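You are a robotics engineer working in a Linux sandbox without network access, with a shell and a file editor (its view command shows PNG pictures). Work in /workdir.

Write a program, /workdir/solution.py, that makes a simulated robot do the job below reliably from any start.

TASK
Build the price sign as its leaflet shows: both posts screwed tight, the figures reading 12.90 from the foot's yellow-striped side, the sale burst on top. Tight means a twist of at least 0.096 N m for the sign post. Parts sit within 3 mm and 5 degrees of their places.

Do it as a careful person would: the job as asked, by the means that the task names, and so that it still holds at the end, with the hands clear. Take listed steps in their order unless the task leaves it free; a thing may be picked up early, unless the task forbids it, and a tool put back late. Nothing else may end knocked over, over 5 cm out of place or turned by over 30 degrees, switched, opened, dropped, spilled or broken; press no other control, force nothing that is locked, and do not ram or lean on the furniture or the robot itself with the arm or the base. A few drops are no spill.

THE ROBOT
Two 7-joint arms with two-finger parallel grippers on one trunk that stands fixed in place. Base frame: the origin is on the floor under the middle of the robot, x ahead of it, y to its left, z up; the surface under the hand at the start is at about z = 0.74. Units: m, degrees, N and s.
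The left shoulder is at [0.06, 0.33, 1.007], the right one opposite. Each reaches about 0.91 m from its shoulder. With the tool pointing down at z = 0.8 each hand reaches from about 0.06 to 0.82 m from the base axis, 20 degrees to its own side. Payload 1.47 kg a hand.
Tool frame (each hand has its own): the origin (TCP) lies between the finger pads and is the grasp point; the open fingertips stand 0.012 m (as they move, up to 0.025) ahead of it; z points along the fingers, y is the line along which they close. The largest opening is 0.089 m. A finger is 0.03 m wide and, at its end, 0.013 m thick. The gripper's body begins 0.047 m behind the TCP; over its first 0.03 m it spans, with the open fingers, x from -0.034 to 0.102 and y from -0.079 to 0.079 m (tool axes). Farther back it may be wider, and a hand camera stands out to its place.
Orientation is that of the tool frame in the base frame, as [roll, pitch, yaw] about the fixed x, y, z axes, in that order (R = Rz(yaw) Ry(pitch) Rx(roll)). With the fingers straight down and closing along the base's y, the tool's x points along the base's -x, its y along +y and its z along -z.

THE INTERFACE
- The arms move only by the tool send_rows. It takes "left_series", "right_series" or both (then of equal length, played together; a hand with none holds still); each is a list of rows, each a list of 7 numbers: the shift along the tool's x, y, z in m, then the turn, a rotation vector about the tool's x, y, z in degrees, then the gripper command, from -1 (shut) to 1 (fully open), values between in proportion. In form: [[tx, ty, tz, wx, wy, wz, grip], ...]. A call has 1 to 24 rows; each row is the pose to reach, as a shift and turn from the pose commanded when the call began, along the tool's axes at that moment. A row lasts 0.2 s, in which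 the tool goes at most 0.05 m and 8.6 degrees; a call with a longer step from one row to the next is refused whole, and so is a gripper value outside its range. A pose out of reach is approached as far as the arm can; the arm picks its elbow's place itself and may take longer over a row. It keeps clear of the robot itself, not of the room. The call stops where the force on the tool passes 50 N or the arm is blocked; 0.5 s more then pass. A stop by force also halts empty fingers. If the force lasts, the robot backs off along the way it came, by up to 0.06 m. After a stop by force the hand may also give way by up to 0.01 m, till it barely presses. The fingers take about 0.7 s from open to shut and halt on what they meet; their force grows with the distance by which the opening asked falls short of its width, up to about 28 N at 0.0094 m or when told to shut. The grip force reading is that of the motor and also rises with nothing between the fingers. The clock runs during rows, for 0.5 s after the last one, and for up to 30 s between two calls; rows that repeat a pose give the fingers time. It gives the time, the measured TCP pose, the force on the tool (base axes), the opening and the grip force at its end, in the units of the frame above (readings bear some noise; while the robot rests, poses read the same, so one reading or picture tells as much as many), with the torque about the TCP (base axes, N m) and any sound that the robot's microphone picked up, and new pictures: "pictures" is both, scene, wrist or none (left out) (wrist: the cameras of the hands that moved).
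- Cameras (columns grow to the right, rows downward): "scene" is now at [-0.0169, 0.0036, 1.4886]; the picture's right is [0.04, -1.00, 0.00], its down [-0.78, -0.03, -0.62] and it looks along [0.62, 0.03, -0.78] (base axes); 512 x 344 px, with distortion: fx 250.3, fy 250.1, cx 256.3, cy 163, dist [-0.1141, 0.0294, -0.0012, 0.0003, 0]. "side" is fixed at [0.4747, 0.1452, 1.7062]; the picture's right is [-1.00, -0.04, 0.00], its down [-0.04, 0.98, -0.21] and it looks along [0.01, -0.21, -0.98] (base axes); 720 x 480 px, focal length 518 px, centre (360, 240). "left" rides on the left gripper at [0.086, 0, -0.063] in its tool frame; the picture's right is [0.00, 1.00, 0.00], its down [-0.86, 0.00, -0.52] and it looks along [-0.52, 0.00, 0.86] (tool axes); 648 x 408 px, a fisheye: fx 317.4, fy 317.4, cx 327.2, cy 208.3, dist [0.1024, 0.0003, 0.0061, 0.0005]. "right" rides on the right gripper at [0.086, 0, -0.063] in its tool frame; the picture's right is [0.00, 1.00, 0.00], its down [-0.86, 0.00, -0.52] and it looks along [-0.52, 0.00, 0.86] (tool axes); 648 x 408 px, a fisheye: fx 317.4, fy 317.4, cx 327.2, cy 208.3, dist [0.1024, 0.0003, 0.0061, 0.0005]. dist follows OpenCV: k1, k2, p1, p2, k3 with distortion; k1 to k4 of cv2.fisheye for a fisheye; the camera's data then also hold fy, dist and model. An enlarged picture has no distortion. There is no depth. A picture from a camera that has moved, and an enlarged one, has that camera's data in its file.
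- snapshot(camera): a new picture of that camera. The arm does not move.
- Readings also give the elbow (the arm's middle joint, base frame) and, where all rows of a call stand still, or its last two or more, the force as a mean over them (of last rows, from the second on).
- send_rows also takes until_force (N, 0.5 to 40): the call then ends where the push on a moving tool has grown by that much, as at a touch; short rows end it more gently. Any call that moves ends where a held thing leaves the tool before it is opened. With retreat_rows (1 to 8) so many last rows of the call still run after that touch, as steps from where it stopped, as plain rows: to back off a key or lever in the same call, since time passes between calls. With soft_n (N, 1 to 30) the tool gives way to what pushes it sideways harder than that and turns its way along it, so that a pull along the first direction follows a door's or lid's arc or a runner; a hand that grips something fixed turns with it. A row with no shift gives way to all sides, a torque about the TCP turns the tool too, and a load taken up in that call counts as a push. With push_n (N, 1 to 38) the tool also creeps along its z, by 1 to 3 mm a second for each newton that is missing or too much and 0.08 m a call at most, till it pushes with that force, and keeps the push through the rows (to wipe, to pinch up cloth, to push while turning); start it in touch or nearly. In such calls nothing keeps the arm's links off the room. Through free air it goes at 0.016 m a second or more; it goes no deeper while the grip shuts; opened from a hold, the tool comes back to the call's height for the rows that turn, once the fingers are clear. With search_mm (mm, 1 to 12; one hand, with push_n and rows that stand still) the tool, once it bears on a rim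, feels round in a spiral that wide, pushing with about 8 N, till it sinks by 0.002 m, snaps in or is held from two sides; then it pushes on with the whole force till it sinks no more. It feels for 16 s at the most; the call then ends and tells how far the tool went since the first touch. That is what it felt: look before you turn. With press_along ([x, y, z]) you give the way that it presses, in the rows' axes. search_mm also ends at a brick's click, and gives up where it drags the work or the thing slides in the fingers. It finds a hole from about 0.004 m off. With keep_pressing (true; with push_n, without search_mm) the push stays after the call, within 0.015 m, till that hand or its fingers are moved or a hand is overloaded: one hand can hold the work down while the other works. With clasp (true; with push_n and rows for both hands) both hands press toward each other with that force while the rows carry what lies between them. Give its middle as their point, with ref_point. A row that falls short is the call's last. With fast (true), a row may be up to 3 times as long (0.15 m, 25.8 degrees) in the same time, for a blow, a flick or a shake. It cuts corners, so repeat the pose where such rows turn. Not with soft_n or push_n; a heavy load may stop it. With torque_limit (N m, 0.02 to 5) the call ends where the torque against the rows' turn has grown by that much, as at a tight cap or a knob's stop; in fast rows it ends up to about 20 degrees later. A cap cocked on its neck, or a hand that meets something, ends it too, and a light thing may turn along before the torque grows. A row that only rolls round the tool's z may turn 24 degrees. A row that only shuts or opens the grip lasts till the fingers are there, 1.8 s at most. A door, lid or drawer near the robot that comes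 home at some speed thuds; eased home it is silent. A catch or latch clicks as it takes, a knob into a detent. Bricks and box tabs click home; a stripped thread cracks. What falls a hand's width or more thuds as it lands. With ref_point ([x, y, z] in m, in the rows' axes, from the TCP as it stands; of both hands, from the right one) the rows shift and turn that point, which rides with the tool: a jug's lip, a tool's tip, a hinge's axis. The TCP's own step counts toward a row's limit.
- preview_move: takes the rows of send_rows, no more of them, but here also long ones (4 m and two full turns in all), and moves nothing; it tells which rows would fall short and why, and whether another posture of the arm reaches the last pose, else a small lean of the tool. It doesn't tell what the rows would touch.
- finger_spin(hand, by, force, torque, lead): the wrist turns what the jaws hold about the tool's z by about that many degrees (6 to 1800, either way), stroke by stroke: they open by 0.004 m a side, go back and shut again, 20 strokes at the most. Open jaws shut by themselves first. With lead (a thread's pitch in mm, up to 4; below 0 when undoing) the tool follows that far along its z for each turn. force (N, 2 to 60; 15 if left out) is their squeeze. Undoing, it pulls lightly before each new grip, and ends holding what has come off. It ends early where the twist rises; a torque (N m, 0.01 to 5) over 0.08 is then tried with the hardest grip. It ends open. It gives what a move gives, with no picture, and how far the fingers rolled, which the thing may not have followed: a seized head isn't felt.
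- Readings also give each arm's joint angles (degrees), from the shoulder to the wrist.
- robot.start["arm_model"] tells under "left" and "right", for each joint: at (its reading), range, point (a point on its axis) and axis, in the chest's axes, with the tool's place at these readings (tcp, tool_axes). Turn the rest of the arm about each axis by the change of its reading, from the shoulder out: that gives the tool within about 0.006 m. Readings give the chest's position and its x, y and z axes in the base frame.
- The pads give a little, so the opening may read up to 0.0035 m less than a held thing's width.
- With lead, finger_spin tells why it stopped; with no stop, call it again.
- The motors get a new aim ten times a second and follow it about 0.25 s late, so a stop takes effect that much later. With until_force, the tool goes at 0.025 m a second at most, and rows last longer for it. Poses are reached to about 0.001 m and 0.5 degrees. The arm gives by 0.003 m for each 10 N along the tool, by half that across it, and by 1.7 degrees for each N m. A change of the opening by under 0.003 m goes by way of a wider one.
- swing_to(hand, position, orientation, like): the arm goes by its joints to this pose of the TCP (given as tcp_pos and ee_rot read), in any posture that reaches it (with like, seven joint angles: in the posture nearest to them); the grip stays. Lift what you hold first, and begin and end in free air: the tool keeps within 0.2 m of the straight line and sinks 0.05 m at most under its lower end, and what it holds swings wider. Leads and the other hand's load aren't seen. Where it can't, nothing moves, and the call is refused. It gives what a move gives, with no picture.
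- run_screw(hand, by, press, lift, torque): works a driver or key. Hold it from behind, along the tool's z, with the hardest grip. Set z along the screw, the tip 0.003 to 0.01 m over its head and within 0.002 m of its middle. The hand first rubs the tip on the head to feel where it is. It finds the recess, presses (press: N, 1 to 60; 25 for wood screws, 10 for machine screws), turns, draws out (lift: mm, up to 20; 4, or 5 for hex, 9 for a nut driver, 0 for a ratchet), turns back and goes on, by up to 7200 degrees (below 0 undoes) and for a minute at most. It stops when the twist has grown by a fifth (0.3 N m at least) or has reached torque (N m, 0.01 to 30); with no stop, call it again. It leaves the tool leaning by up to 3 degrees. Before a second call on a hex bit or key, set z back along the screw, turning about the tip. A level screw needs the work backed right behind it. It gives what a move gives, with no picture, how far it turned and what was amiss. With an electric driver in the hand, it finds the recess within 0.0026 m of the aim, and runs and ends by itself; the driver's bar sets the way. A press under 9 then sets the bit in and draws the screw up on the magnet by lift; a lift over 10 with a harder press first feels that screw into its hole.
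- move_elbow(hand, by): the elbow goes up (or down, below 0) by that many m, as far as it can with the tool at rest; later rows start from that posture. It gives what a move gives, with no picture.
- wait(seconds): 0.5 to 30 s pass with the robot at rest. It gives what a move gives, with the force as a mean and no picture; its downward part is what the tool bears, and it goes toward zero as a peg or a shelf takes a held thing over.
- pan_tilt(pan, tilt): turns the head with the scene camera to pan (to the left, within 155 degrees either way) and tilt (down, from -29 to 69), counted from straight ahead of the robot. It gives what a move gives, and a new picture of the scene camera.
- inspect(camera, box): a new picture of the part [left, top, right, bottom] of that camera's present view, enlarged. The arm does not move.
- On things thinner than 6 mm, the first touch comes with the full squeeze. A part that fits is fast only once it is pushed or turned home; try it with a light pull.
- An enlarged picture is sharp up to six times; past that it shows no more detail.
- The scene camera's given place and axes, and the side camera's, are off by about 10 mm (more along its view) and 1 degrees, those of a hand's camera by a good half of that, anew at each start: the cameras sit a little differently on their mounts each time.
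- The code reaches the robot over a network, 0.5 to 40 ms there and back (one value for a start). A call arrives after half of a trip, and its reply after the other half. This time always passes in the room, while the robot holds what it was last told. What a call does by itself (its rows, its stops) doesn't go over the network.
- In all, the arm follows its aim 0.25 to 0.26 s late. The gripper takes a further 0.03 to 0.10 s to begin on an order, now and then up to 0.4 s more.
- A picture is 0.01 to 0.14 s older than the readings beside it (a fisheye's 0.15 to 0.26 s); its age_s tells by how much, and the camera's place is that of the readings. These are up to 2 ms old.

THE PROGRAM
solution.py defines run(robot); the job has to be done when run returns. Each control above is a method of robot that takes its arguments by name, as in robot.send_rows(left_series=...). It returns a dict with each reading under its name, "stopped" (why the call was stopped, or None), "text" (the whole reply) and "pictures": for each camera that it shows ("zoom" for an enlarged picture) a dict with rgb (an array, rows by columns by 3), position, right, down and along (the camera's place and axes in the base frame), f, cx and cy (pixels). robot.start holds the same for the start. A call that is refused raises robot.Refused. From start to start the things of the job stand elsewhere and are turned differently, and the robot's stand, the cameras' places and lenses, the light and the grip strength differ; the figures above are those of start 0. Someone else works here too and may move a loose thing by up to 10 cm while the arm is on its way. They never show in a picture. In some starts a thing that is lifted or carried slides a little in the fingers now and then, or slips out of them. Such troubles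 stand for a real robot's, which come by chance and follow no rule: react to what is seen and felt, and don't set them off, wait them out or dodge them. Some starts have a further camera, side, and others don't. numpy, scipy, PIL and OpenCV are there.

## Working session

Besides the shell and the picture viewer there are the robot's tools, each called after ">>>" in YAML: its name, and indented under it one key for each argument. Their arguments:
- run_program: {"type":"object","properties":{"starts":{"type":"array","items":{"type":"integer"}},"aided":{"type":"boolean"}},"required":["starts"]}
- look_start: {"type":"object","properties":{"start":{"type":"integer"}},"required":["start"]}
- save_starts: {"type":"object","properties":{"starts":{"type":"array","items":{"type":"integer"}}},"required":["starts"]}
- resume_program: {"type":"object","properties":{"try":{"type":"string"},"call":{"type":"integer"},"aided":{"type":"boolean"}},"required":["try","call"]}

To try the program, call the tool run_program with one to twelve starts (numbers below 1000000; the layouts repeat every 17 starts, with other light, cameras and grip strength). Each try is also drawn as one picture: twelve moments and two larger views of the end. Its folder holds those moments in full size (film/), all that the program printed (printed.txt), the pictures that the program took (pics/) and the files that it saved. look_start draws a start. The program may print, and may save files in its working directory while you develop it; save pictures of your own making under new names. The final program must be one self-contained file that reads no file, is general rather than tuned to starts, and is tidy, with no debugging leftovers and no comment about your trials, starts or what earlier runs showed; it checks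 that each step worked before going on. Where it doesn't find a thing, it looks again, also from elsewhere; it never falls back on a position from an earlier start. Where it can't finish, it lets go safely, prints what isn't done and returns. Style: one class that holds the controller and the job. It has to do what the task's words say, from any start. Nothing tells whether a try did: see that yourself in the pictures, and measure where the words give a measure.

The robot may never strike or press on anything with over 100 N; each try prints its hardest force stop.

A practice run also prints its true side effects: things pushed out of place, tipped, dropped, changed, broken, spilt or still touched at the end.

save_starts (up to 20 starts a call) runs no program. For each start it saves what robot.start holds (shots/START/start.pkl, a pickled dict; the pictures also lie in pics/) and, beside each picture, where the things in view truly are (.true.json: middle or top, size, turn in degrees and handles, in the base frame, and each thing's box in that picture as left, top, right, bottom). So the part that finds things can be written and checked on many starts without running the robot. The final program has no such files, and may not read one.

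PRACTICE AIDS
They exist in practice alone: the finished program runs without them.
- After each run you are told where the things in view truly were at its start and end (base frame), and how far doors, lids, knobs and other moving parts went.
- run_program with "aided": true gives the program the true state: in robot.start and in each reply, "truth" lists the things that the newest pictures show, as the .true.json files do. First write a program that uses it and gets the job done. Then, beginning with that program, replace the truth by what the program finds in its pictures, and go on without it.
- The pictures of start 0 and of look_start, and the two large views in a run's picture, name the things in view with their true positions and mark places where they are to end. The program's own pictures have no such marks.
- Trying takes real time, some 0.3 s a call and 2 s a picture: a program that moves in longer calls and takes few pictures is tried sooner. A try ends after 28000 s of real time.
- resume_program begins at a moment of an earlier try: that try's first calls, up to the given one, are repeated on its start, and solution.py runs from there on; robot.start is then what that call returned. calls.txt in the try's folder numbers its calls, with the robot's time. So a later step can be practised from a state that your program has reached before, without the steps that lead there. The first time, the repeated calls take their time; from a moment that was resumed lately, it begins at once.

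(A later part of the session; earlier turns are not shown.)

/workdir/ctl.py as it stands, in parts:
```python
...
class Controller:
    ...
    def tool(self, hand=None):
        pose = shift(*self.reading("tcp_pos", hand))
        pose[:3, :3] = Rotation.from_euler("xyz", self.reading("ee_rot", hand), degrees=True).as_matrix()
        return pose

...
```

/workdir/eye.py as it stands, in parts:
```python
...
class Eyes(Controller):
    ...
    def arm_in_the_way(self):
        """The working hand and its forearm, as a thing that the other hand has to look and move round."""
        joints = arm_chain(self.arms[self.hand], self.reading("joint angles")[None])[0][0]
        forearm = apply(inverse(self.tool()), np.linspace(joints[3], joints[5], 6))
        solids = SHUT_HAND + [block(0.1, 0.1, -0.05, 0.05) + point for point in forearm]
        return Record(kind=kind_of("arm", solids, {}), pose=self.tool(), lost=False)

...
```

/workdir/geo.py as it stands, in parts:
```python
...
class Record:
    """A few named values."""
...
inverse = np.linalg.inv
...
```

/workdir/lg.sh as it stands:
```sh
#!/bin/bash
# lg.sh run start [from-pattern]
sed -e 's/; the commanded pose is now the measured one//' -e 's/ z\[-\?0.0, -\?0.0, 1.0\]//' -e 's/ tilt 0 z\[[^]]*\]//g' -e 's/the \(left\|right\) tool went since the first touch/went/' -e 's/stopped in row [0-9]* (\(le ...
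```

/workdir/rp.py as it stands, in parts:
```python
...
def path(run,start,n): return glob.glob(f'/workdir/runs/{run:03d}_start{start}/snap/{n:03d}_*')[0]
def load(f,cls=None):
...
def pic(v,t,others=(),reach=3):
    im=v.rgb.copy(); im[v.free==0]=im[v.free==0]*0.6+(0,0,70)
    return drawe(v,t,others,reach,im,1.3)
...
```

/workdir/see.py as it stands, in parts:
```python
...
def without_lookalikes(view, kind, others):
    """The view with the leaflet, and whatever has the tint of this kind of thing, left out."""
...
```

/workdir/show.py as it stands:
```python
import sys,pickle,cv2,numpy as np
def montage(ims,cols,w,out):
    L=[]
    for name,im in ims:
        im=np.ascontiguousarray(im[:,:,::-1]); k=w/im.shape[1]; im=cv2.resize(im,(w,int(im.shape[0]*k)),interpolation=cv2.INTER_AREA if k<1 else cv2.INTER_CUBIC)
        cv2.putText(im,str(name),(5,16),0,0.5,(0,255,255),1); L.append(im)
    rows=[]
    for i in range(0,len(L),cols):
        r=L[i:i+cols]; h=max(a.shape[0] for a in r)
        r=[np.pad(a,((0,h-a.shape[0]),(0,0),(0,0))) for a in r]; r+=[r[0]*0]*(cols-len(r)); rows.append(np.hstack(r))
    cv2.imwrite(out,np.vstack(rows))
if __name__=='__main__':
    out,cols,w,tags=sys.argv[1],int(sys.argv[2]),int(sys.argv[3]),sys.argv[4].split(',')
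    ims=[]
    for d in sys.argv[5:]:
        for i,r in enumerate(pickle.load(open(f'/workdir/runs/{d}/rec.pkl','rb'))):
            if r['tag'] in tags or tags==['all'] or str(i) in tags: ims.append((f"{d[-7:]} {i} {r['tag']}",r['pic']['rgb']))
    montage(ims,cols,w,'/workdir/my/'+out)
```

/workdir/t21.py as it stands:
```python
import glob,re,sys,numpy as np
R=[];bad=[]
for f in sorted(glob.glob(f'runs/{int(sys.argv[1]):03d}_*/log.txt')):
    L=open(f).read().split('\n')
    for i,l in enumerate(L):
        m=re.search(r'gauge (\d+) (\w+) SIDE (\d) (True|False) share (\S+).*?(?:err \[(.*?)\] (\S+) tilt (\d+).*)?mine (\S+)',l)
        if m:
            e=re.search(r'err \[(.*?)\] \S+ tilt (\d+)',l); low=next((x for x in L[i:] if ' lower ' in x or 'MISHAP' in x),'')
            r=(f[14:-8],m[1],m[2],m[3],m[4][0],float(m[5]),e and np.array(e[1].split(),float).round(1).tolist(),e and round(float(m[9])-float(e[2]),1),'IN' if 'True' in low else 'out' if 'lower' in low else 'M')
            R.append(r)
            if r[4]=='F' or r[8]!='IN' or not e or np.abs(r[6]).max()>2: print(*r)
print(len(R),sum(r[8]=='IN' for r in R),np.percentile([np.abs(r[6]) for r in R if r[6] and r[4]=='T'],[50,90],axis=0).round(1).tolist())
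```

```bash
cd /workdir && cat > t22.py <<'EOF'
from rp import *
out,cols,w=sys.argv[1],int(sys.argv[2]),int(sys.argv[3]); ims=[]
for a in sys.argv[4:]:
    r,s,ns=a.split(':')
    for n in ns.split(','):
        f=path(int(r),int(s),int(n)); j,t,vs=load(f)
        t=Record(kind=t.kind,pose=j.tool()@inverse(j.load.grasp))
        others=j.others(j.load.part)+[j.arm_in_the_way()]
        ims+=[(f'{s}:{n}',pic(without_lookalikes(v,t.kind,others),t,others)) for v in vs]
montage(ims,cols,w,'/workdir/my/'+out)
EOF
python t22.py a.png 4 400 36:1100:30 36:1101:21,25,43 36:1102:48 36:1103:46 36:1106:46 36:1107:35; python t21.py 36
```

```text
1100 30 tile1 2 F 0.08 [6.8, 0.2, 9.1] -19.9 IN
1101 21 tile1 2 F 0.06 [5.9, -0.2, 19.8] -8.7 out
1101 25 tile1 2 F 0.14 [5.7, -0.1, -2.0] -8.7 IN
1101 43 tile9 2 F 0.02 [-3.0, -0.3, 4.5] -5.8 out
1101 47 tile9 2 F 0.01 [-3.2, -0.2, -8.7] -7.9 IN
1101 62 tile0 2 F 0.02 [1.8, -0.6, 6.4] -4.6 out
1101 66 tile0 2 F 0.25 [2.2, -0.4, 1.3] -4.5 IN
1102 48 tile0 2 F 0.03 [-2.7, -0.3, -11.3] -4.8 IN
1103 40 tile9 2 T 0.42 [-2.6, -0.7, 4.3] 0.2 IN
1103 46 tile0 2 F 0.13 [-3.1, 0.0, -3.0] -7.8 IN
1103 60 burst 0 F 0.0 [-1.3, 0.4, 29.5] 0.1 IN
1104 49 burst 0 F 0.0 [-6.8, -0.6, 22.9] -4.7 out
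1104 51 burst 0 F 0.0 [-6.9, 0.6, 0.1] -5.8 IN
1106 46 tile0 2 F 0.09 [3.9, -0.4, 2.0] -8.7 out
1106 50 tile0 2 F 0.03 [4.3, -1.2, -1.8] -8.7 IN
1107 35 tile9 2 F 0.01 [-2.8, -0.6, 7.8] -2.4 out
1107 39 tile9 2 F 0.01 [-2.2, -0.2, -4.1] -2.7 IN
1107 54 tile0 2 F 0.01 [-4.6, -0.1, -8.3] -6.9 IN
1107 65 tile0 2 F 0.31 [0.8, -0.5, 3.1] -0.8 IN
1107 71 burst 2 T 0.25 [-1.6, 0.3, 3.7] 3.6 out
1107 75 burst 2 T 0.38 [-1.7, -0.4, 2.1] -1.7 IN
1108 21 tile1 2 F 0.1 [2.3, 0.1, 7.4] -3.8 out
1108 25 tile1 2 F 0.21 [2.4, -0.2, 1.2] -3.7 IN
1108 41 tile2 2 F 0.23 [2.5, 0.2, 2.3] -8.9 out
1108 51 tile9 2 T 0.63 [1.1, 0.1, 2.3] 2.4 IN
1109 40 tile9 2 F 0.04 [-2.4, -0.1, -1.8] -3.8 IN
1110 38 tile9 2 F 0.22 [2.0, -0.9, 2.0] -6.6 out
1110 51 tile0 2 T 0.29 [5.8, -2.1, -6.6] -0.2 IN
52 42 [[0.4, 0.3, 1.3], [1.6, 0.7, 2.6]]
```

View /workdir/my/a.png

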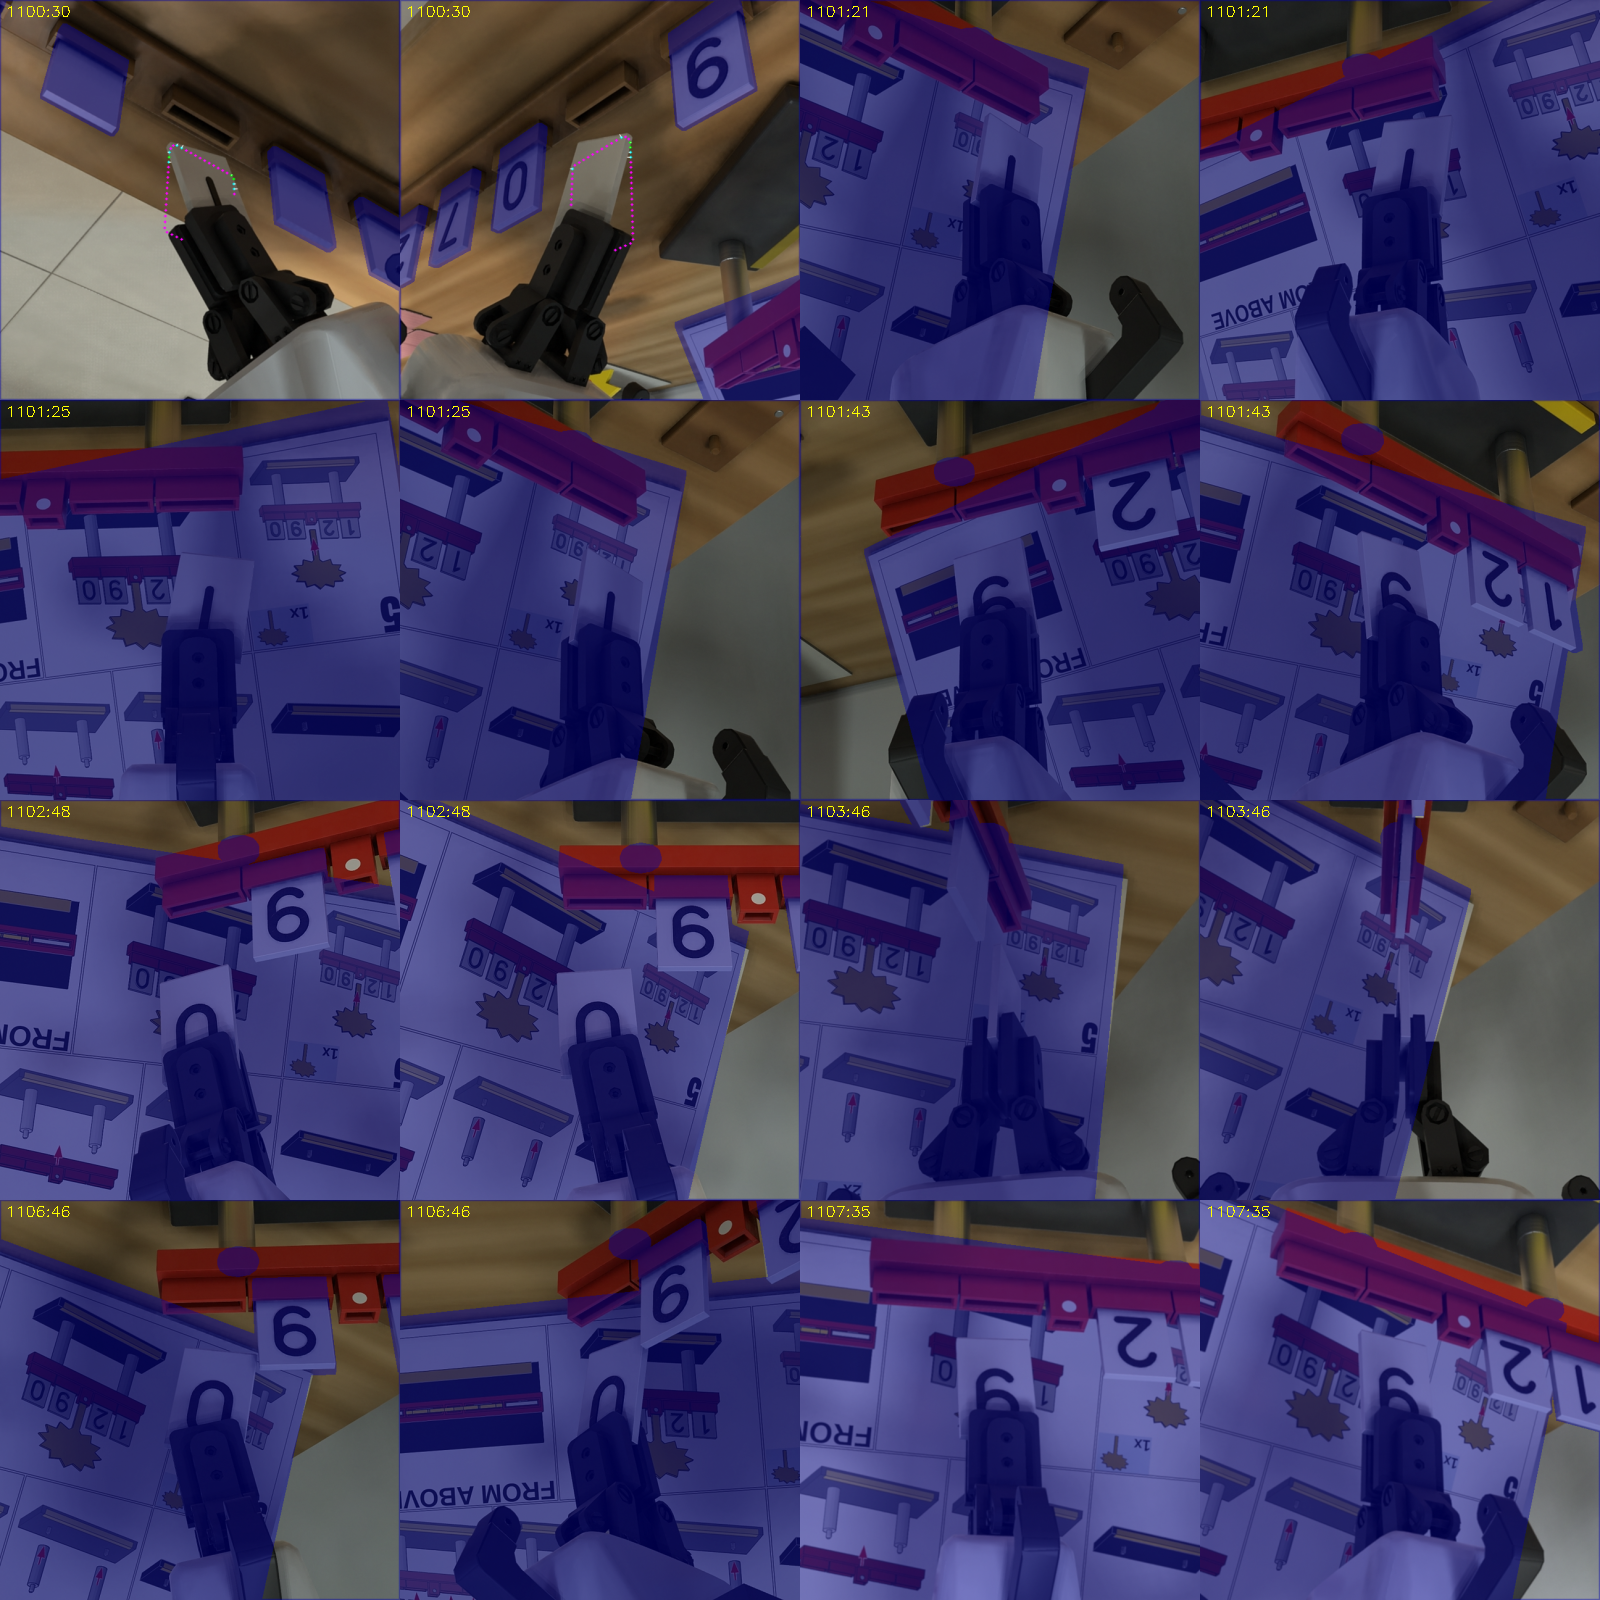

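```bash
cd /workdir && ./lg.sh 36 1111 200 | grep -v "route (" | awk '/TAKE rail/{f=1} f' | cut -c1-200 | head -90
```

```text
461 c247 [44] TAKE rail left cost 0.0 final firm lean 0
465 c251 [44] conf 15 rail None share 0.94 moved 0.4 0.0 | err [0.2 0.2 0.5] 0.4
476 c259 [44] MISHAP the rail slipped out of the fingers
483 c285 [53] likely rail [(0.89, [406, 196, 751]), (0.54, [383, 184, 776])]
506 c295 [57] exam 16 rail l True 3 share 0.93 [388.6 210.2 750.8] yaw 49.0 z[0.0, 1.0, 0.0] | err [ 0.3 0.4 -0.2] 0.0 tilt 90 z[0.74, 0.762]
520 c303 [58] exam 17 foot l True 2 share 0.99 [640.6 113.9 740. ] yaw 104.5 | err [-0.3 -0.6 0.5] -0.5
534 c309 [63] exam 18 rail l True 2 share 0.91 [388.6 210.1 750.8] yaw 49.0 z[-0.0, 1.0, -0.0] | err [ 0.3 0.3 -0.2] -0.0 tilt 90 z[0.74, 0.762]
534 c309 [69] SLIDE rail ('lead', None) ('right', array([10.4, 38.6, -0. ]), 'lean 35') from [403.3 197.3 750.8]
558 c319 [69] touch 4.3 above aim
585 c335 [78] exam 19 rail l True 3 share 0.88 [383.9 227.9 750.8] yaw 42.9 z[-0.0, 1.0, -0.0] | err [ 0.1 0.6 -0.2] -0.1 tilt 90 z[0.74, 0.762]
585 c335 [84] TAKE rail left cost 18.5 rest [400. 60. 740.] yaw 134.9 side lean 70
603 c340 [85] conf 20 rail None share 0.86 moved 0.3 0.1 | err [ 0.1 0.3 -0.2] -0.2 tilt 90 z[0.74, 0.762]
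608 c344 [85] touch 1.7 above aim
612 c348 [85] ! swing_to ['heard: thud', 'stopped (left hand): the held thing left the tool']
617 c348 [85] MISHAP the rail slipped out of the fingers
617 c349 [85] ! send_rows ['heard: thud, thud']
628 c374 [94] likely rail []
650 c384 [100] exam 21 rail l False 3 share 0.00 [378.4 78.5 740.1] yaw 134.7 | err [-258.3 65.1 740.6] 28.7 <<<<<
660 c390 [101] likely rail []
667 c396 [102] likely rail []
684 c405 [103] likely rail []
697 c413 [104] likely rail []
705 c419 [106] likely rail []
718 c427 [107] likely rail []
732 c435 [109] likely rail []
741 c441 [110] likely rail []
753 c449 [111] likely rail []
772 c457 [112] likely rail []
779 c463 [114] likely rail []
794 c471 [115] likely rail []
811 c479 [116] likely rail []
823 c486 [117] likely rail []
834 c493 [118] likely rail []
848 c501 [119] likely rail []
867 c509 [120] likely rail []
883 c517 [121] likely rail []
896 c524 [122] likely rail []
902 c530 [123] likely rail []
907 c533 [123] END ['rail', 'tile1', 'tile2', 'tile9', 'tile0', 'burst']
```

View /workdir/runs/036_start1111/film.png

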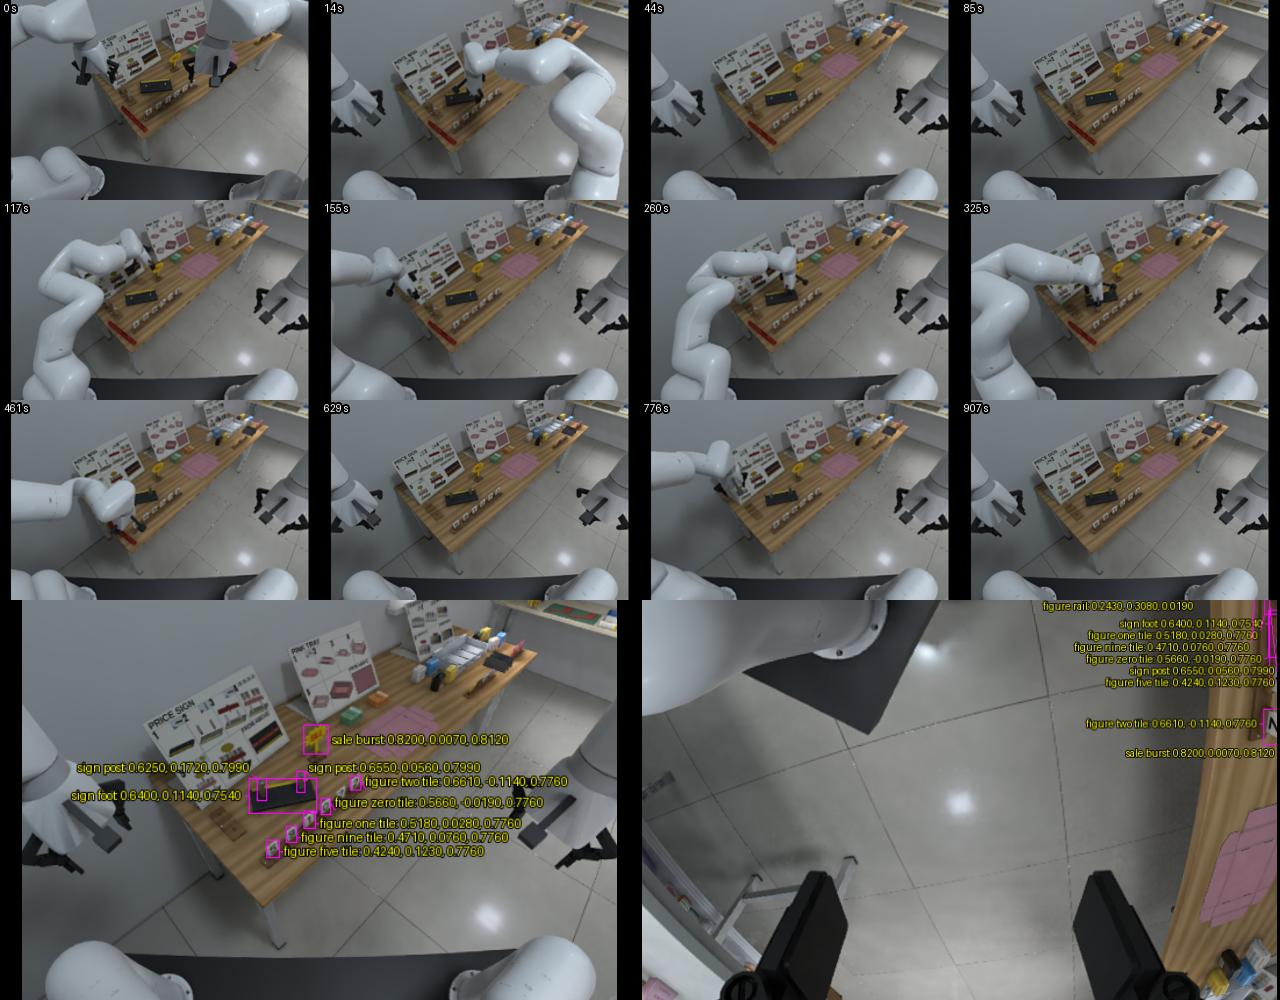

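```bash
cd /workdir && grep -n "c34[0-9] \|c25[0-9] " runs/036_start1111/log.txt | cut -c1-220; sed -n 338,352p runs/036_start1111/calls.txt | cut -c1-400; cat lg.sh; ls runs/036_start1111 runs/036_start1111/film
```

```text
87:465 c250 [44]   route (0, 1, 0, 27)
88:465 c251 [44] conf 15 rail None share 0.94 moved 0.4 0.0 | err [0.2 0.2 0.5] 0.4 tilt 0 z[0.74, 0.779]
89:474 c258 [44]   shut 0.0115 [-0.4 -0.1  0. ]
90:476 c259 [44] MISHAP the rail slipped out of the fingers
115:603 c340 [85] conf 20 rail None share 0.86 moved 0.3 0.1 | err [ 0.1  0.3 -0.2] -0.2 tilt 90 z[0.74, 0.762]
116:608 c344 [85]   touch 1.7 above aim
117:610 c346 [85]   shut 0.0198 [0.4 0.7 0.2]
118:612 c348 [85]   ! swing_to ['heard: thud', 'stopped (left hand): the held thing left the tool; the commanded pose is now the measured one']
119:617 c348 [85] MISHAP the rail slipped out of the fingers
120:617 c349 [85]   ! send_rows ['heard: thud, thud']
338 600.8 s send_rows
339 603.2 s send_rows
340 603.2 s inspect
341 604.6 s send_rows
342 605.5 s send_rows
343 606.4 s send_rows
344 608.4 s send_rows
345 609.4 s send_rows
346 610.5 s send_rows
347 612.2 s send_rows
348 616.9 s swing_to
349 618.1 s send_rows
350 619.4 s send_rows
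351 621.1 s send_rows
352 626.8 s swing_to
#!/bin/bash
# lg.sh run start [from-pattern]
sed -e 's/; the commanded pose is now the measured one//' -e 's/ z\[-\?0.0, -\?0.0, 1.0\]//' -e 's/ tilt 0 z\[[^]]*\]//g' -e 's/the \(left\|right\) tool went since the first touch/went/' -e 's/stopped in row [0-9]* (\(left\|right\) hand)//' -e 's/  */ /g' runs/$(printf %03d $1)_start$2/log.txt | grep -v "stops so far[^,]*, the hardest at [0-9]* N.\]$" | grep -v "shut 0\|strokes" | cut -c1-${3:-190}
runs/036_start1111:
calls.txt
film
film.png
log.txt
pics
printed.txt
snap
solution.py

runs/036_start1111/film:
00_0s.png
01_14s.png
02_44s.png
03_85s.png
04_117s.png
05_155s.png
06_260s.png
07_325s.png
08_461s.png
09_629s.png
10_776s.png
11_907s.png
```

```bash
cd /workdir && grep -c "slipped out" runs/0[12]*/log.txt runs/03*/log.txt 2>/dev/null | grep -v ":0" | tr '\n' ' '; echo; grep -h -B6 "slipped out" runs/02[0-9]*/log.txt runs/03*/log.txt | grep "TAKE\|slipped" | cut -c1-130 | head -80
```

```text
runs/014_start2/log.txt:1 runs/016_start38/log.txt:1 runs/016_start45/log.txt:2 runs/016_start50/log.txt:1 runs/018_start38/log.txt:1 runs/018_start39/log.txt:3 runs/018_start41/log.txt:1 runs/018_start45/log.txt:1 runs/018_start50/log.txt:2 runs/023_start12/log.txt:1 runs/023_start38/log.txt:1 runs/023_start45/log.txt:1 runs/023_start50/log.txt:1 runs/027_start52/log.txt:2 runs/027_start55/log.txt:1 runs/028_start66/log.txt:2 runs/029_start76/log.txt:1 runs/029_start77/log.txt:3 runs/029_start81/log.txt:1 runs/030_start85/log.txt:2 runs/030_start86/log.txt:2 runs/030_start87/log.txt:1 runs/030_start88/log.txt:4 runs/030_start89/log.txt:3 runs/030_start90/log.txt:2 runs/030_start91/log.txt:2 runs/030_start92/log.txt:3 runs/030_start93/log.txt:2 runs/030_start94/log.txt:2 runs/030_start95/log.txt:2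 runs/034_start1010/log.txt:2 runs/035_start1100/log.txt:4 runs/035_start1103/log.txt:2 runs/035_start1107/log.txt:1 runs/035_start1110/log.txt:1 runs/036_start1100/log.txt:1 runs/036_start1103/log.txt:1 runs/036_start1109/log.txt:1 runs/036_start1110/log.txt:1 runs/036_start1111/log.txt:2 
609 c370 [27] TAKE tile0 right cost 0.0 final firm lean 0
625 c380 [27] MISHAP the tile slipped out of the fingers
418 c257 [30] TAKE post left cost 0.2 final firm lean 0
437 c269 [30] MISHAP the post slipped out of the fingers
568 c323 [34] MISHAP the tile slipped out of the fingers
136 c122 [21] TAKE rail right cost 8.4 rest [ 660. -160.  740.] yaw -45.1 z[0.0, 0.0, 1.0] firm lean 12
148 c130 [21] MISHAP the rail slipped out of the fingers
150 c119 [28] TAKE rail right cost 8.0 rest [680. -40. 740.] yaw -45.0 z[0.0, 0.0, 1.0] firm lean 12
163 c128 [29] MISHAP the rail slipped out of the fingers
702 c446 [55] TAKE tile9 left cost 1.4 final firm lean 0
717 c457 [55] MISHAP the tile slipped out of the fingers
156 c120 [28] TAKE rail left cost 8.1 rest [700. -60. 740.] yaw -45.0 z[0.0, 0.0, 1.0] firm lean 12
170 c128 [28] MISHAP the rail slipped out of the fingers
141 c125 [25] TAKE post left cost -0.0 final firm lean 0
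159 c138 [26] MISHAP the post slipped out of the fingers
780 c469 [58] TAKE tile2 right cost 0.2 final firm lean 12
800 c481 [58] MISHAP the tile slipped out of the fingers
460 c251 [34] TAKE rail left cost 0.1 final firm lean 0
478 c264 [34] MISHAP the rail slipped out of the fingers
169 c145 [27] MISHAP the post slipped out of the fingers
732 c471 [43] TAKE tile0 left cost 0.0 final firm lean 0
753 c484 [43] MISHAP the tile slipped out of the fingers
1260 c834 [100] TAKE tile0 left cost 15.1 rest [ 530.6 -124.8  748. ] yaw -45.0 z[-0.0, -0.0, 1.0] side lean 40
1282 c847 [100] MISHAP the tile slipped out of the fingers
382 c210 [29] TAKE rail right cost 0.0 final firm lean 0
402 c222 [29] MISHAP the rail slipped out of the fingers
401 c225 [29] MISHAP the rail slipped out of the fingers
739 c451 [88] TAKE tile9 right cost 0.0 final firm lean 0
764 c466 [88] MISHAP the tile slipped out of the fingers
747 c431 [48] TAKE tile0 left cost 0.2 final firm lean 12
771 c447 [49] MISHAP the tile slipped out of the fingers
922 c565 [59] MISHAP the burst slipped out of the fingers
248 c163 [27] TAKE post left cost 0.0 final firm lean 0
276 c179 [27] MISHAP the post slipped out of the fingers
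577 c354 [37] TAKE tile9 left cost 0.0 final firm lean 0
594 c367 [37] MISHAP the tile slipped out of the fingers
667 c438 [48] TAKE tile9 left cost 0.0 final firm lean 0
688 c455 [48] MISHAP the tile slipped out of the fingers
820 c560 [63] TAKE tile9 left cost 14.3 rest [400.5   5.2 748. ] yaw 135.0 z[0.0, -0.0, 1.0] side lean 40
848 c575 [63] MISHAP the tile slipped out of the fingers
1093 c777 [78] TAKE burst left cost 1.3 final firm lean 30
1119 c795 [78] MISHAP the burst slipped out of the fingers
234 c174 [34] TAKE post left cost 0.0 final firm lean 0
257 c187 [34] MISHAP the post slipped out of the fingers
708 c415 [52] MISHAP the rail slipped out of the fingers
997 c634 [68] TAKE tile0 left cost 0.2 final firm lean 12
1018 c648 [68] MISHAP the tile slipped out of the fingers
550 c324 [37] TAKE tile9 left cost 0.0 final firm lean 0
572 c340 [37] MISHAP the tile slipped out of the fingers
829 c524 [56] TAKE burst left cost 2.1 final firm lean 40
851 c540 [56] MISHAP the burst slipped out of the fingers
272 c167 [27] TAKE post left cost -0.0 final firm lean 0
295 c180 [27] MISHAP the post slipped out of the fingers
743 c457 [60] TAKE tile9 left cost 0.0 final firm lean 0
766 c473 [60] MISHAP the tile slipped out of the fingers
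526 c301 [39] TAKE tile2 left cost 0.8 final firm lean 24
549 c316 [40] MISHAP the tile slipped out of the fingers
736 c454 [57] TAKE tile9 left cost 0.0 final firm lean 0
755 c468 [57] MISHAP the tile slipped out of the fingers
1110 c702 [79] TAKE burst left cost 2.9 final firm lean 35
1135 c717 [79] MISHAP the burst slipped out of the fingers
458 c247 [36] TAKE rail left cost 0.2 final firm lean 12
481 c264 [37] MISHAP the rail slipped out of the fingers
760 c467 [58] TAKE tile0 left cost 0.2 final firm lean 12
785 c485 [58] MISHAP the tile slipped out of the fingers
444 c249 [31] TAKE rail right cost 2.6 final firm lean 36
461 c262 [32] MISHAP the rail slipped out of the fingers
592 c366 [49] MISHAP the tile slipped out of the fingers
305 c197 [32] TAKE post left cost -0.0 final firm lean 0
333 c213 [32] MISHAP the post slipped out of the fingers
640 c397 [47] TAKE tile2 right cost 0.0 final firm lean 0
665 c414 [47] MISHAP the tile slipped out of the fingers
1714 c490 [98] TAKE tile1 right cost 31.8 rest [ 712.7 -193.   742.2] yaw -165.0 z[0.0, -1.0, 0.0] side lean 120
1729 c500 [98] MISHAP the tile slipped out of the fingers
1891 c622 [118] TAKE tile1 right cost 15.3 rest [ 625.5 -219.4  748. ] yaw 135.0 z[-0.0, 0.0, 1.0] side lean 60
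1911 c634 [118] MISHAP the tile slipped out of the fingers
159 c121 [32] TAKE post left cost 0.0 final firm lean 0
180 c134 [32] MISHAP the post slipped out of the fingers
271 c210 [55] TAKE post left cost 14.3 rest [563.8 231.4 748. ] yaw 134.9 z[0.0, -0.0, 1.0] side lean 60
292 c221 [55] MISHAP the post slipped out of the fingers
```

```bash
cd /workdir && ./lg.sh 36 1106 170 | grep -v "route (" | awk '/TAKE tile0/{f=1} f' | head -100
```

```text
774 c447 [73] TAKE tile0 left cost 0.2 final firm lean 12
774 c447 [73] SLID tile0 25 mm 9 deg
798 c463 [74] conf 40 foot None share 0.96 moved 0.3 0.1 | err [-1.1 0. 0.5] -0.1
798 c464 [74] conf 41 rail None share 0.80 moved 1.3 0.1 | err [ 0.2 -0.5 -0.5] -0.2
798 c465 [74] gauge 42 tile0 False share 0.18 [0. 0. 0.] [ 0. -0. -0.] | err [ 3.9 -0.5 25.6] -0.3 tilt 9 z[0.858, 0.919] <<<<<
803 c469 [74] touch 20.4 above aim
803 c469 [74] lower tile0 False off [ 0.3 -0.9 38.4]
810 c475 [75] conf 43 foot None share 0.96 moved 0.5 0.0 | err [-1.1 0.5 0.5] -0.1
810 c476 [75] conf 44 rail None share 0.78 moved 1.0 0.1 | err [ 0. -0.5 -0.5] 0.0
810 c477 [75] gauge 45 tile0 False share 0.09 [0. 0. 0.] [ 0. -0. -0.] | err [4.5 0. 3. ] -0.2 tilt 9 z[0.883, 0.944] <<<<<
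828 c488 [76] gauge 46 tile0 SIDE 2 False share 0.09 [ 0. 0. -23.4] [ 0. -0. -0.] | err [ 3.9 -0.4 2. ] -0.5 tilt 9 z[0.882, 0.944] <<<<< mine 0.3
832 c489 [76] touch 1.7 above aim
832 c489 [76] lower tile0 False off [ 0.4 0.2 19.7]
839 c495 [77] conf 47 foot None share 0.96 moved 0.1 0.1 | err [-0.9 0.4 0.5] -0.1
839 c496 [77] conf 48 rail None share 0.78 moved 1.4 0.2 | err [-2.2 -0.2 -0.5] -0.4
839 c497 [77] gauge 49 tile0 False share 0.02 [-0. 0. 0.] [ 0. -0. -0.] | err [ 4.3 -1.1 -3.1] 0.0 tilt 9 z[0.888, 0.949] <<<<<
855 c507 [78] gauge 50 tile0 SIDE 2 False share 0.03 [ -0. 0. -28.1] [ 0. -0. -0.] | err [ 4.3 -1.2 -1.8] -0.5 tilt 9 z[0.887, 0.948] <<<<< mine 0.3
862 c512 [78] touch 40.1 above aim
864 c513 [78] touch 40.1 above aim
864 c514 [78] ! send_rows ['went: [-0.0038, -0.0026, -0.0036]']
881 c514 [78] lower tile0 True off [-2.3 -3.7 10.9]
902 c527 [81] exam 51 tile0 l True 3 share 0.82 [711.6 102.6 857.1] yaw -7.9 z[-0.88, -0.0, 0.48] | err [-0. 0.5 -0.4] -0.9 tilt 62 z[0.842, 0.9]
902 c527 [81] MISHAP the tile is not in its place
914 c535 [82] exam 52 foot l True 2 share 0.98 [652.2 111.3 740. ] yaw -8.1 | err [0.2 0.3 0.5] -0.1
923 c541 [82] exam 53 rail l True 2 share 0.94 [651.8 111.1 827. ] yaw -8.0 | err [ 0.7 0.2 -0.5] 0.0
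923 c541 [82] PLACED rail
935 c547 [83] exam 54 tile1 l True 2 share 0.96 [574.7 122.4 842. ] yaw -8.0 | err [-0.3 0.2 0. ] 0.0
935 c547 [83] PLACED tile1
948 c553 [84] exam 55 tile2 l True 2 share 0.95 [618.2 115.8 842. ] yaw -8.0 | err [ 0.1 0.9 -0. ] 0.0
948 c553 [84] PLACED tile2
961 c559 [85] exam 56 tile9 l True 2 share 0.77 [684.9 107.2 842. ] yaw -8.0 | err [-0.2 1. 0. ] 0.0
961 c559 [85] PLACED tile9
989 c570 [90] exam 57 tile0 r True 3 share 0.43 [711.2 103.6 857.5] yaw -0.8 z[-0.88, 0.05, 0.47] | err [-0.3 1.4 -0.2] 6.2 tilt 62 z[0.842, 0.9]
989 c570 [91] TAKE tile0 right cost 33.4 rest [787.1 -67.2 742.2] yaw 75.1 z[0.0, -1.0, 0.0] side lean 90
1008 c582 [91] MISHAP the fingers missed the tile
1031 c595 [92] exam 58 foot r True 2 share 0.99 [652.3 111.4 740. ] yaw -8.1 | err [0.2 0.5 0.5] -0.1
1045 c602 [93] exam 59 rail r True 2 share 0.92 [652.6 111.2 827. ] yaw -7.6 | err [-0.4 0.1 -0.5] 0.4
1045 c602 [93] PLACED rail
1055 c608 [94] exam 60 tile1 r True 2 share 0.90 [575.6 121. 842. ] yaw -7.6 z[-0.0, 0.03, 1.0] | err [ 0.5 0.2 -0. ] 0.4 tilt 3 z[0.842, 0.898]
1055 c608 [94] PLACED tile1
1066 c614 [95] exam 61 tile2 r True 2 share 0.95 [619.2 116.4 842. ] yaw -7.6 z[-0.0, 0.01, 1.0] | err [0. 1.1 0. ] 0.4
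1066 c614 [95] PLACED tile2
1078 c620 [96] exam 62 tile9 r True 2 share 0.63 [685.7 106.9 842. ] yaw -7.6 z[-0.0, 0.01, 1.0] | err [-0.5 0.7 -0. ] 0.4
1078 c620 [96] PLACED tile9
1100 c629 [101] exam 63 tile0 r True 3 share 0.45 [711.6 104.2 858.1] yaw 4.6 z[-0.89, 0.08, 0.46] | err [ 0.4 1.6 -0.1] 10.6 tilt 62 z[0.842, 0.899]
1100 c629 [103] TAKE tile0 right cost 34.0 rest [787.1 -67.2 742.2] yaw 75.1 z[0.0, -1.0, 0.0] side lean 90
1124 c641 [103] MISHAP the fingers missed the tile
1146 c653 [103] exam 64 foot r True 2 share 0.98 [652. 111.4 740. ] yaw -8.1 | err [-0.1 0.4 0.5] -0.1
1158 c659 [104] exam 65 rail r True 2 share 0.90 [652.5 111. 827. ] yaw -8.0 | err [ 0.5 0. -0.5] -0.0
1158 c659 [104] PLACED rail
1167 c665 [105] exam 66 tile1 r True 2 share 0.90 [575.2 121.2 842. ] yaw -8.0 z[-0.0, -0.01, 1.0] | err [0.2 0.5 0. ] -0.0
1167 c665 [105] PLACED tile1
1178 c671 [106] exam 67 tile2 r True 2 share 0.96 [619. 115.8 842. ] yaw -8.0 | err [-0.1 0.8 0. ] -0.0
1178 c671 [106] PLACED tile2
1191 c677 [107] exam 68 tile9 r True 2 share 0.62 [685.6 106.2 842. ] yaw -8.0 z[-0.0, 0.01, 1.0] | err [-0.5 0.8 -0. ] -0.0 tilt 1 z[0.842, 0.898]
1191 c677 [107] PLACED tile9
1206 c685 [109] exam 69 tile0 l True 2 share 0.78 [711.5 102. 857.6] yaw -5.9 z[-0.88, 0.0, 0.47] | err [ 0. 0.3 -0.3] 0.1 tilt 62 z[0.842, 0.9]
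1214 c687 [110] TAKE tile0 right cost 34.8 rest [787.1 -67.2 742.2] yaw 75.1 z[0.0, -1.0, 0.0] side lean 90
1228 c695 [111] MISHAP the fingers missed the tile
1250 c708 [111] exam 70 foot r True 2 share 0.98 [652.4 111.7 740. ] yaw -8.1 | err [0.3 0.7 0.5] -0.1
1264 c715 [112] exam 71 rail r True 2 share 0.91 [652.4 111.5 827. ] yaw -7.7 | err [ 0.3 0.5 -0.5] 0.3
1264 c715 [112] PLACED rail
1273 c721 [113] exam 72 tile1 r True 2 share 0.88 [574.6 120.7 842. ] yaw -7.7 z[-0.0, -0.02, 1.0] | err [-0.4 0.2 0. ] 0.3
1273 c721 [113] PLACED tile1
1285 c727 [114] exam 73 tile2 r True 2 share 0.96 [618.5 115.8 842. ] yaw -7.7 | err [0.4 0.9 0. ] 0.3
1285 c727 [114] PLACED tile2
1304 c736 [118] exam 74 tile9 r True 3 share 0.59 [685.1 106.9 842. ] yaw -7.7 z[-0.0, -0.04, 1.0] | err [ 0.1 1. -1. ] 0.3 tilt 3 z[0.842, 0.899]
1304 c736 [118] PLACED tile9
1324 c745 [122] exam 75 tile0 r True 3 share 0.42 [710.5 104.4 858.7] yaw -4.1 z[-0.9, 0.01, 0.43] | err [-0.3 1. 0.6] 8.9 tilt 64 z[0.842, 0.899]
1324 c745 [123] TAKE tile0 right cost 35.0 rest [787.1 -67.2 742.2] yaw 75.1 z[0.0, -1.0, 0.0] side lean 90
1343 c753 [123] MISHAP the fingers missed the tile
1365 c765 [124] exam 76 foot r True 2 share 0.98 [651.8 111.4 740. ] yaw -8.0 | err [-0.2 0.3 0.5] -0.0
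1377 c771 [124] exam 77 rail r True 2 share 0.90 [652.5 111.3 827. ] yaw -7.8 | err [-0.6 0.2 -0.5] 0.2
1377 c771 [124] PLACED rail
1387 c777 [125] exam 78 tile1 r True 2 share 0.89 [575.5 121.5 842. ] yaw -7.8 | err [0.4 0.5 0. ] 0.2
1387 c777 [125] PLACED tile1
1398 c783 [126] exam 79 tile2 r True 2 share 0.95 [619.1 115.8 842. ] yaw -7.8 z[-0.0, 0.01, 1.0] | err [-0. 0.7 -0. ] 0.2
1398 c783 [126] PLACED tile2
1410 c789 [127] exam 80 tile9 r True 2 share 0.65 [685.9 106.9 842. ] yaw -7.8 z[-0.0, 0.01, 1.0] | err [-0.2 0.5 -0. ] 0.2
1410 c789 [127] PLACED tile9
1426 c797 [129] exam 81 tile0 l True 2 share 0.79 [711.9 102.6 857.5] yaw -8.1 z[-0.88, -0.01, 0.47] | err [ 0.5 -0. -0.5] -1.1 tilt 62 z[0.842, 0.899]
1434 c799 [131] TAKE tile0 right cost 36.2 rest [787.1 -67.2 742.2] yaw 75.1 z[0.0, -1.0, 0.0] side lean 90
1449 c809 [131] MISHAP the fingers missed the tile
1472 c822 [132] exam 82 foot r True 2 share 0.96 [652.1 111.5 740. ] yaw -8.0 | err [0. 0.5 0.5] 0.0
1486 c829 [133] exam 83 rail r True 2 share 0.91 [652.4 111.5 827. ] yaw -7.8 | err [-0.7 0.4 -0.5] 0.2
1486 c829 [133] PLACED rail
1496 c835 [134] exam 84 tile1 r True 2 share 0.91 [575.6 120.6 842. ] yaw -7.8 z[-0.0, -0.01, 1.0] | err [-0.3 -0.1 0. ] 0.2
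1496 c835 [134] PLACED tile1
1507 c841 [135] exam 85 tile2 r True 2 share 0.94 [619.2 115.6 842. ] yaw -7.8 | err [ 0.1 0.6 -0. ] 0.2
1507 c841 [135] PLACED tile2
1519 c847 [136] exam 86 tile9 r True 2 share 0.64 [685.6 107. 842. ] yaw -7.8 z[-0.0, 0.02, 1.0] | err [-0.5 0.5 -0. ] 0.2 tilt 1 z[0.842, 0.898]
1519 c847 [136] PLACED tile9
1540 c856 [140] exam 87 tile0 r True 3 share 0.47 [711.5 103.3 858.8] yaw 5.3 z[-0.91, 0.07, 0.42] | err [ 0.9 1.1 -0.5] 12.3 tilt 62 z[0.842, 0.899]
1540 c856 [141] TAKE tile0 right cost 34.5 rest [787.1 -67.2 742.2] yaw 75.1 z[0.0, -1.0, 0.0] side lean 90
1556 c866 [141] ! send_rows [': the held thing left the tool']
1557 c866 [141] MISHAP the fingers missed the tile
1582 c880 [142] exam 88 foot r True 2 share 0.97 [652. 111.8 740. ] yaw -8.1 | err [-0.1 0.8 0.5] -0.1
1596 c887 [142] exam 89 rail r True 2 share 0.91 [652. 111.4 827. ] yaw -7.7 | err [-0.1 0.4 -0.5] 0.3
1596 c887 [142] PLACED rail
1605 c893 [143] exam 90 tile1 r True 2 share 0.90 [574.5 121.7 842. ] yaw -7.7 z[-0.0, 0.05, 1.0] | err [ 0.3 0.3 -0. ] 0.3 tilt 4 z[0.842, 0.898]
```

```bash
cd /workdir && grep -A8 "TAKE tile0 right" runs/036_start1106/log.txt | grep -v "exam\|PLACED" | cut -c1-200 | head -40; python rp.py a.png 4 400 36:1106:51,57,69
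```

```text
989 c570 [91] TAKE tile0 right cost 33.4 rest [787.1 -67.2 742.2] yaw 75.1 z[0.0, -1.0, 0.0] side lean 90
999 c574 [91]   route (0, 1, 0.04, 28)
1008 c582 [91]   shut 0.0 [ 0.1 -0.1  0.2]
1008 c582 [91] MISHAP the fingers missed the tile
1017 c588 [92]   route (0.12, 1, 0, 16)
1031 c594 [92]   route (0.04, 1, 0.12, 20)
1040 c598 [93]   route (0.04, 1, 0, 19)
1045 c601 [93]   route (0, 1, 0, 39)
--
1100 c629 [103] TAKE tile0 right cost 34.0 rest [787.1 -67.2 742.2] yaw 75.1 z[0.0, -1.0, 0.0] side lean 90
1115 c633 [103]   route (0, 1, 0.04, 28)
1124 c641 [103]   shut 0.0 [-1.5 -2.3 -0.4]
1124 c641 [103] MISHAP the fingers missed the tile
1136 c647 [103]   route (0.12, 1, 0, 17)
1146 c652 [103]   route (0.12, 1, 0, 37)
1153 c655 [104]   route (0, 1, 0, 40)
1158 c658 [104]   route (0, 1, 0, 40)
--
1214 c687 [110] TAKE tile0 right cost 34.8 rest [787.1 -67.2 742.2] yaw 75.1 z[0.0, -1.0, 0.0] side lean 90
1222 c691 [111]   route (0, 1, 0.04, 21)
1228 c695 [111]   shut 0.0 [-0.1 -0.8 -0.1]
1228 c695 [111] MISHAP the fingers missed the tile
1236 c701 [111]   route (0.12, 1, 0, 17)
1250 c707 [111]   route (0.04, 1, 0.12, 21)
1259 c711 [111]   route (0.04, 1, 0, 19)
1264 c714 [112]   route (0, 1, 0, 39)
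--
1324 c745 [123] TAKE tile0 right cost 35.0 rest [787.1 -67.2 742.2] yaw 75.1 z[0.0, -1.0, 0.0] side lean 90
1337 c749 [123]   route (0, 1, 0.04, 32)
1343 c753 [123]   shut 0.0002 [-0.5 -1.3  0. ]
1343 c753 [123] MISHAP the fingers missed the tile
1355 c759 [123]   route (0.12, 1, 0, 20)
1365 c764 [123]   route (0.12, 1, 0, 38)
1372 c767 [124]   route (0, 1, 0, 40)
1377 c770 [124]   route (0, 1, 0, 40)
--
1434 c799 [131] TAKE tile0 right cost 36.2 rest [787.1 -67.2 742.2] yaw 75.1 z[0.0, -1.0, 0.0] side lean 90
1442 c803 [131]   route (0, 1, 0.04, 21)
1449 c809 [131]   shut 0.0 [ 0.2 -0.8  0. ]
1449 c809 [131] MISHAP the fingers missed the tile
```

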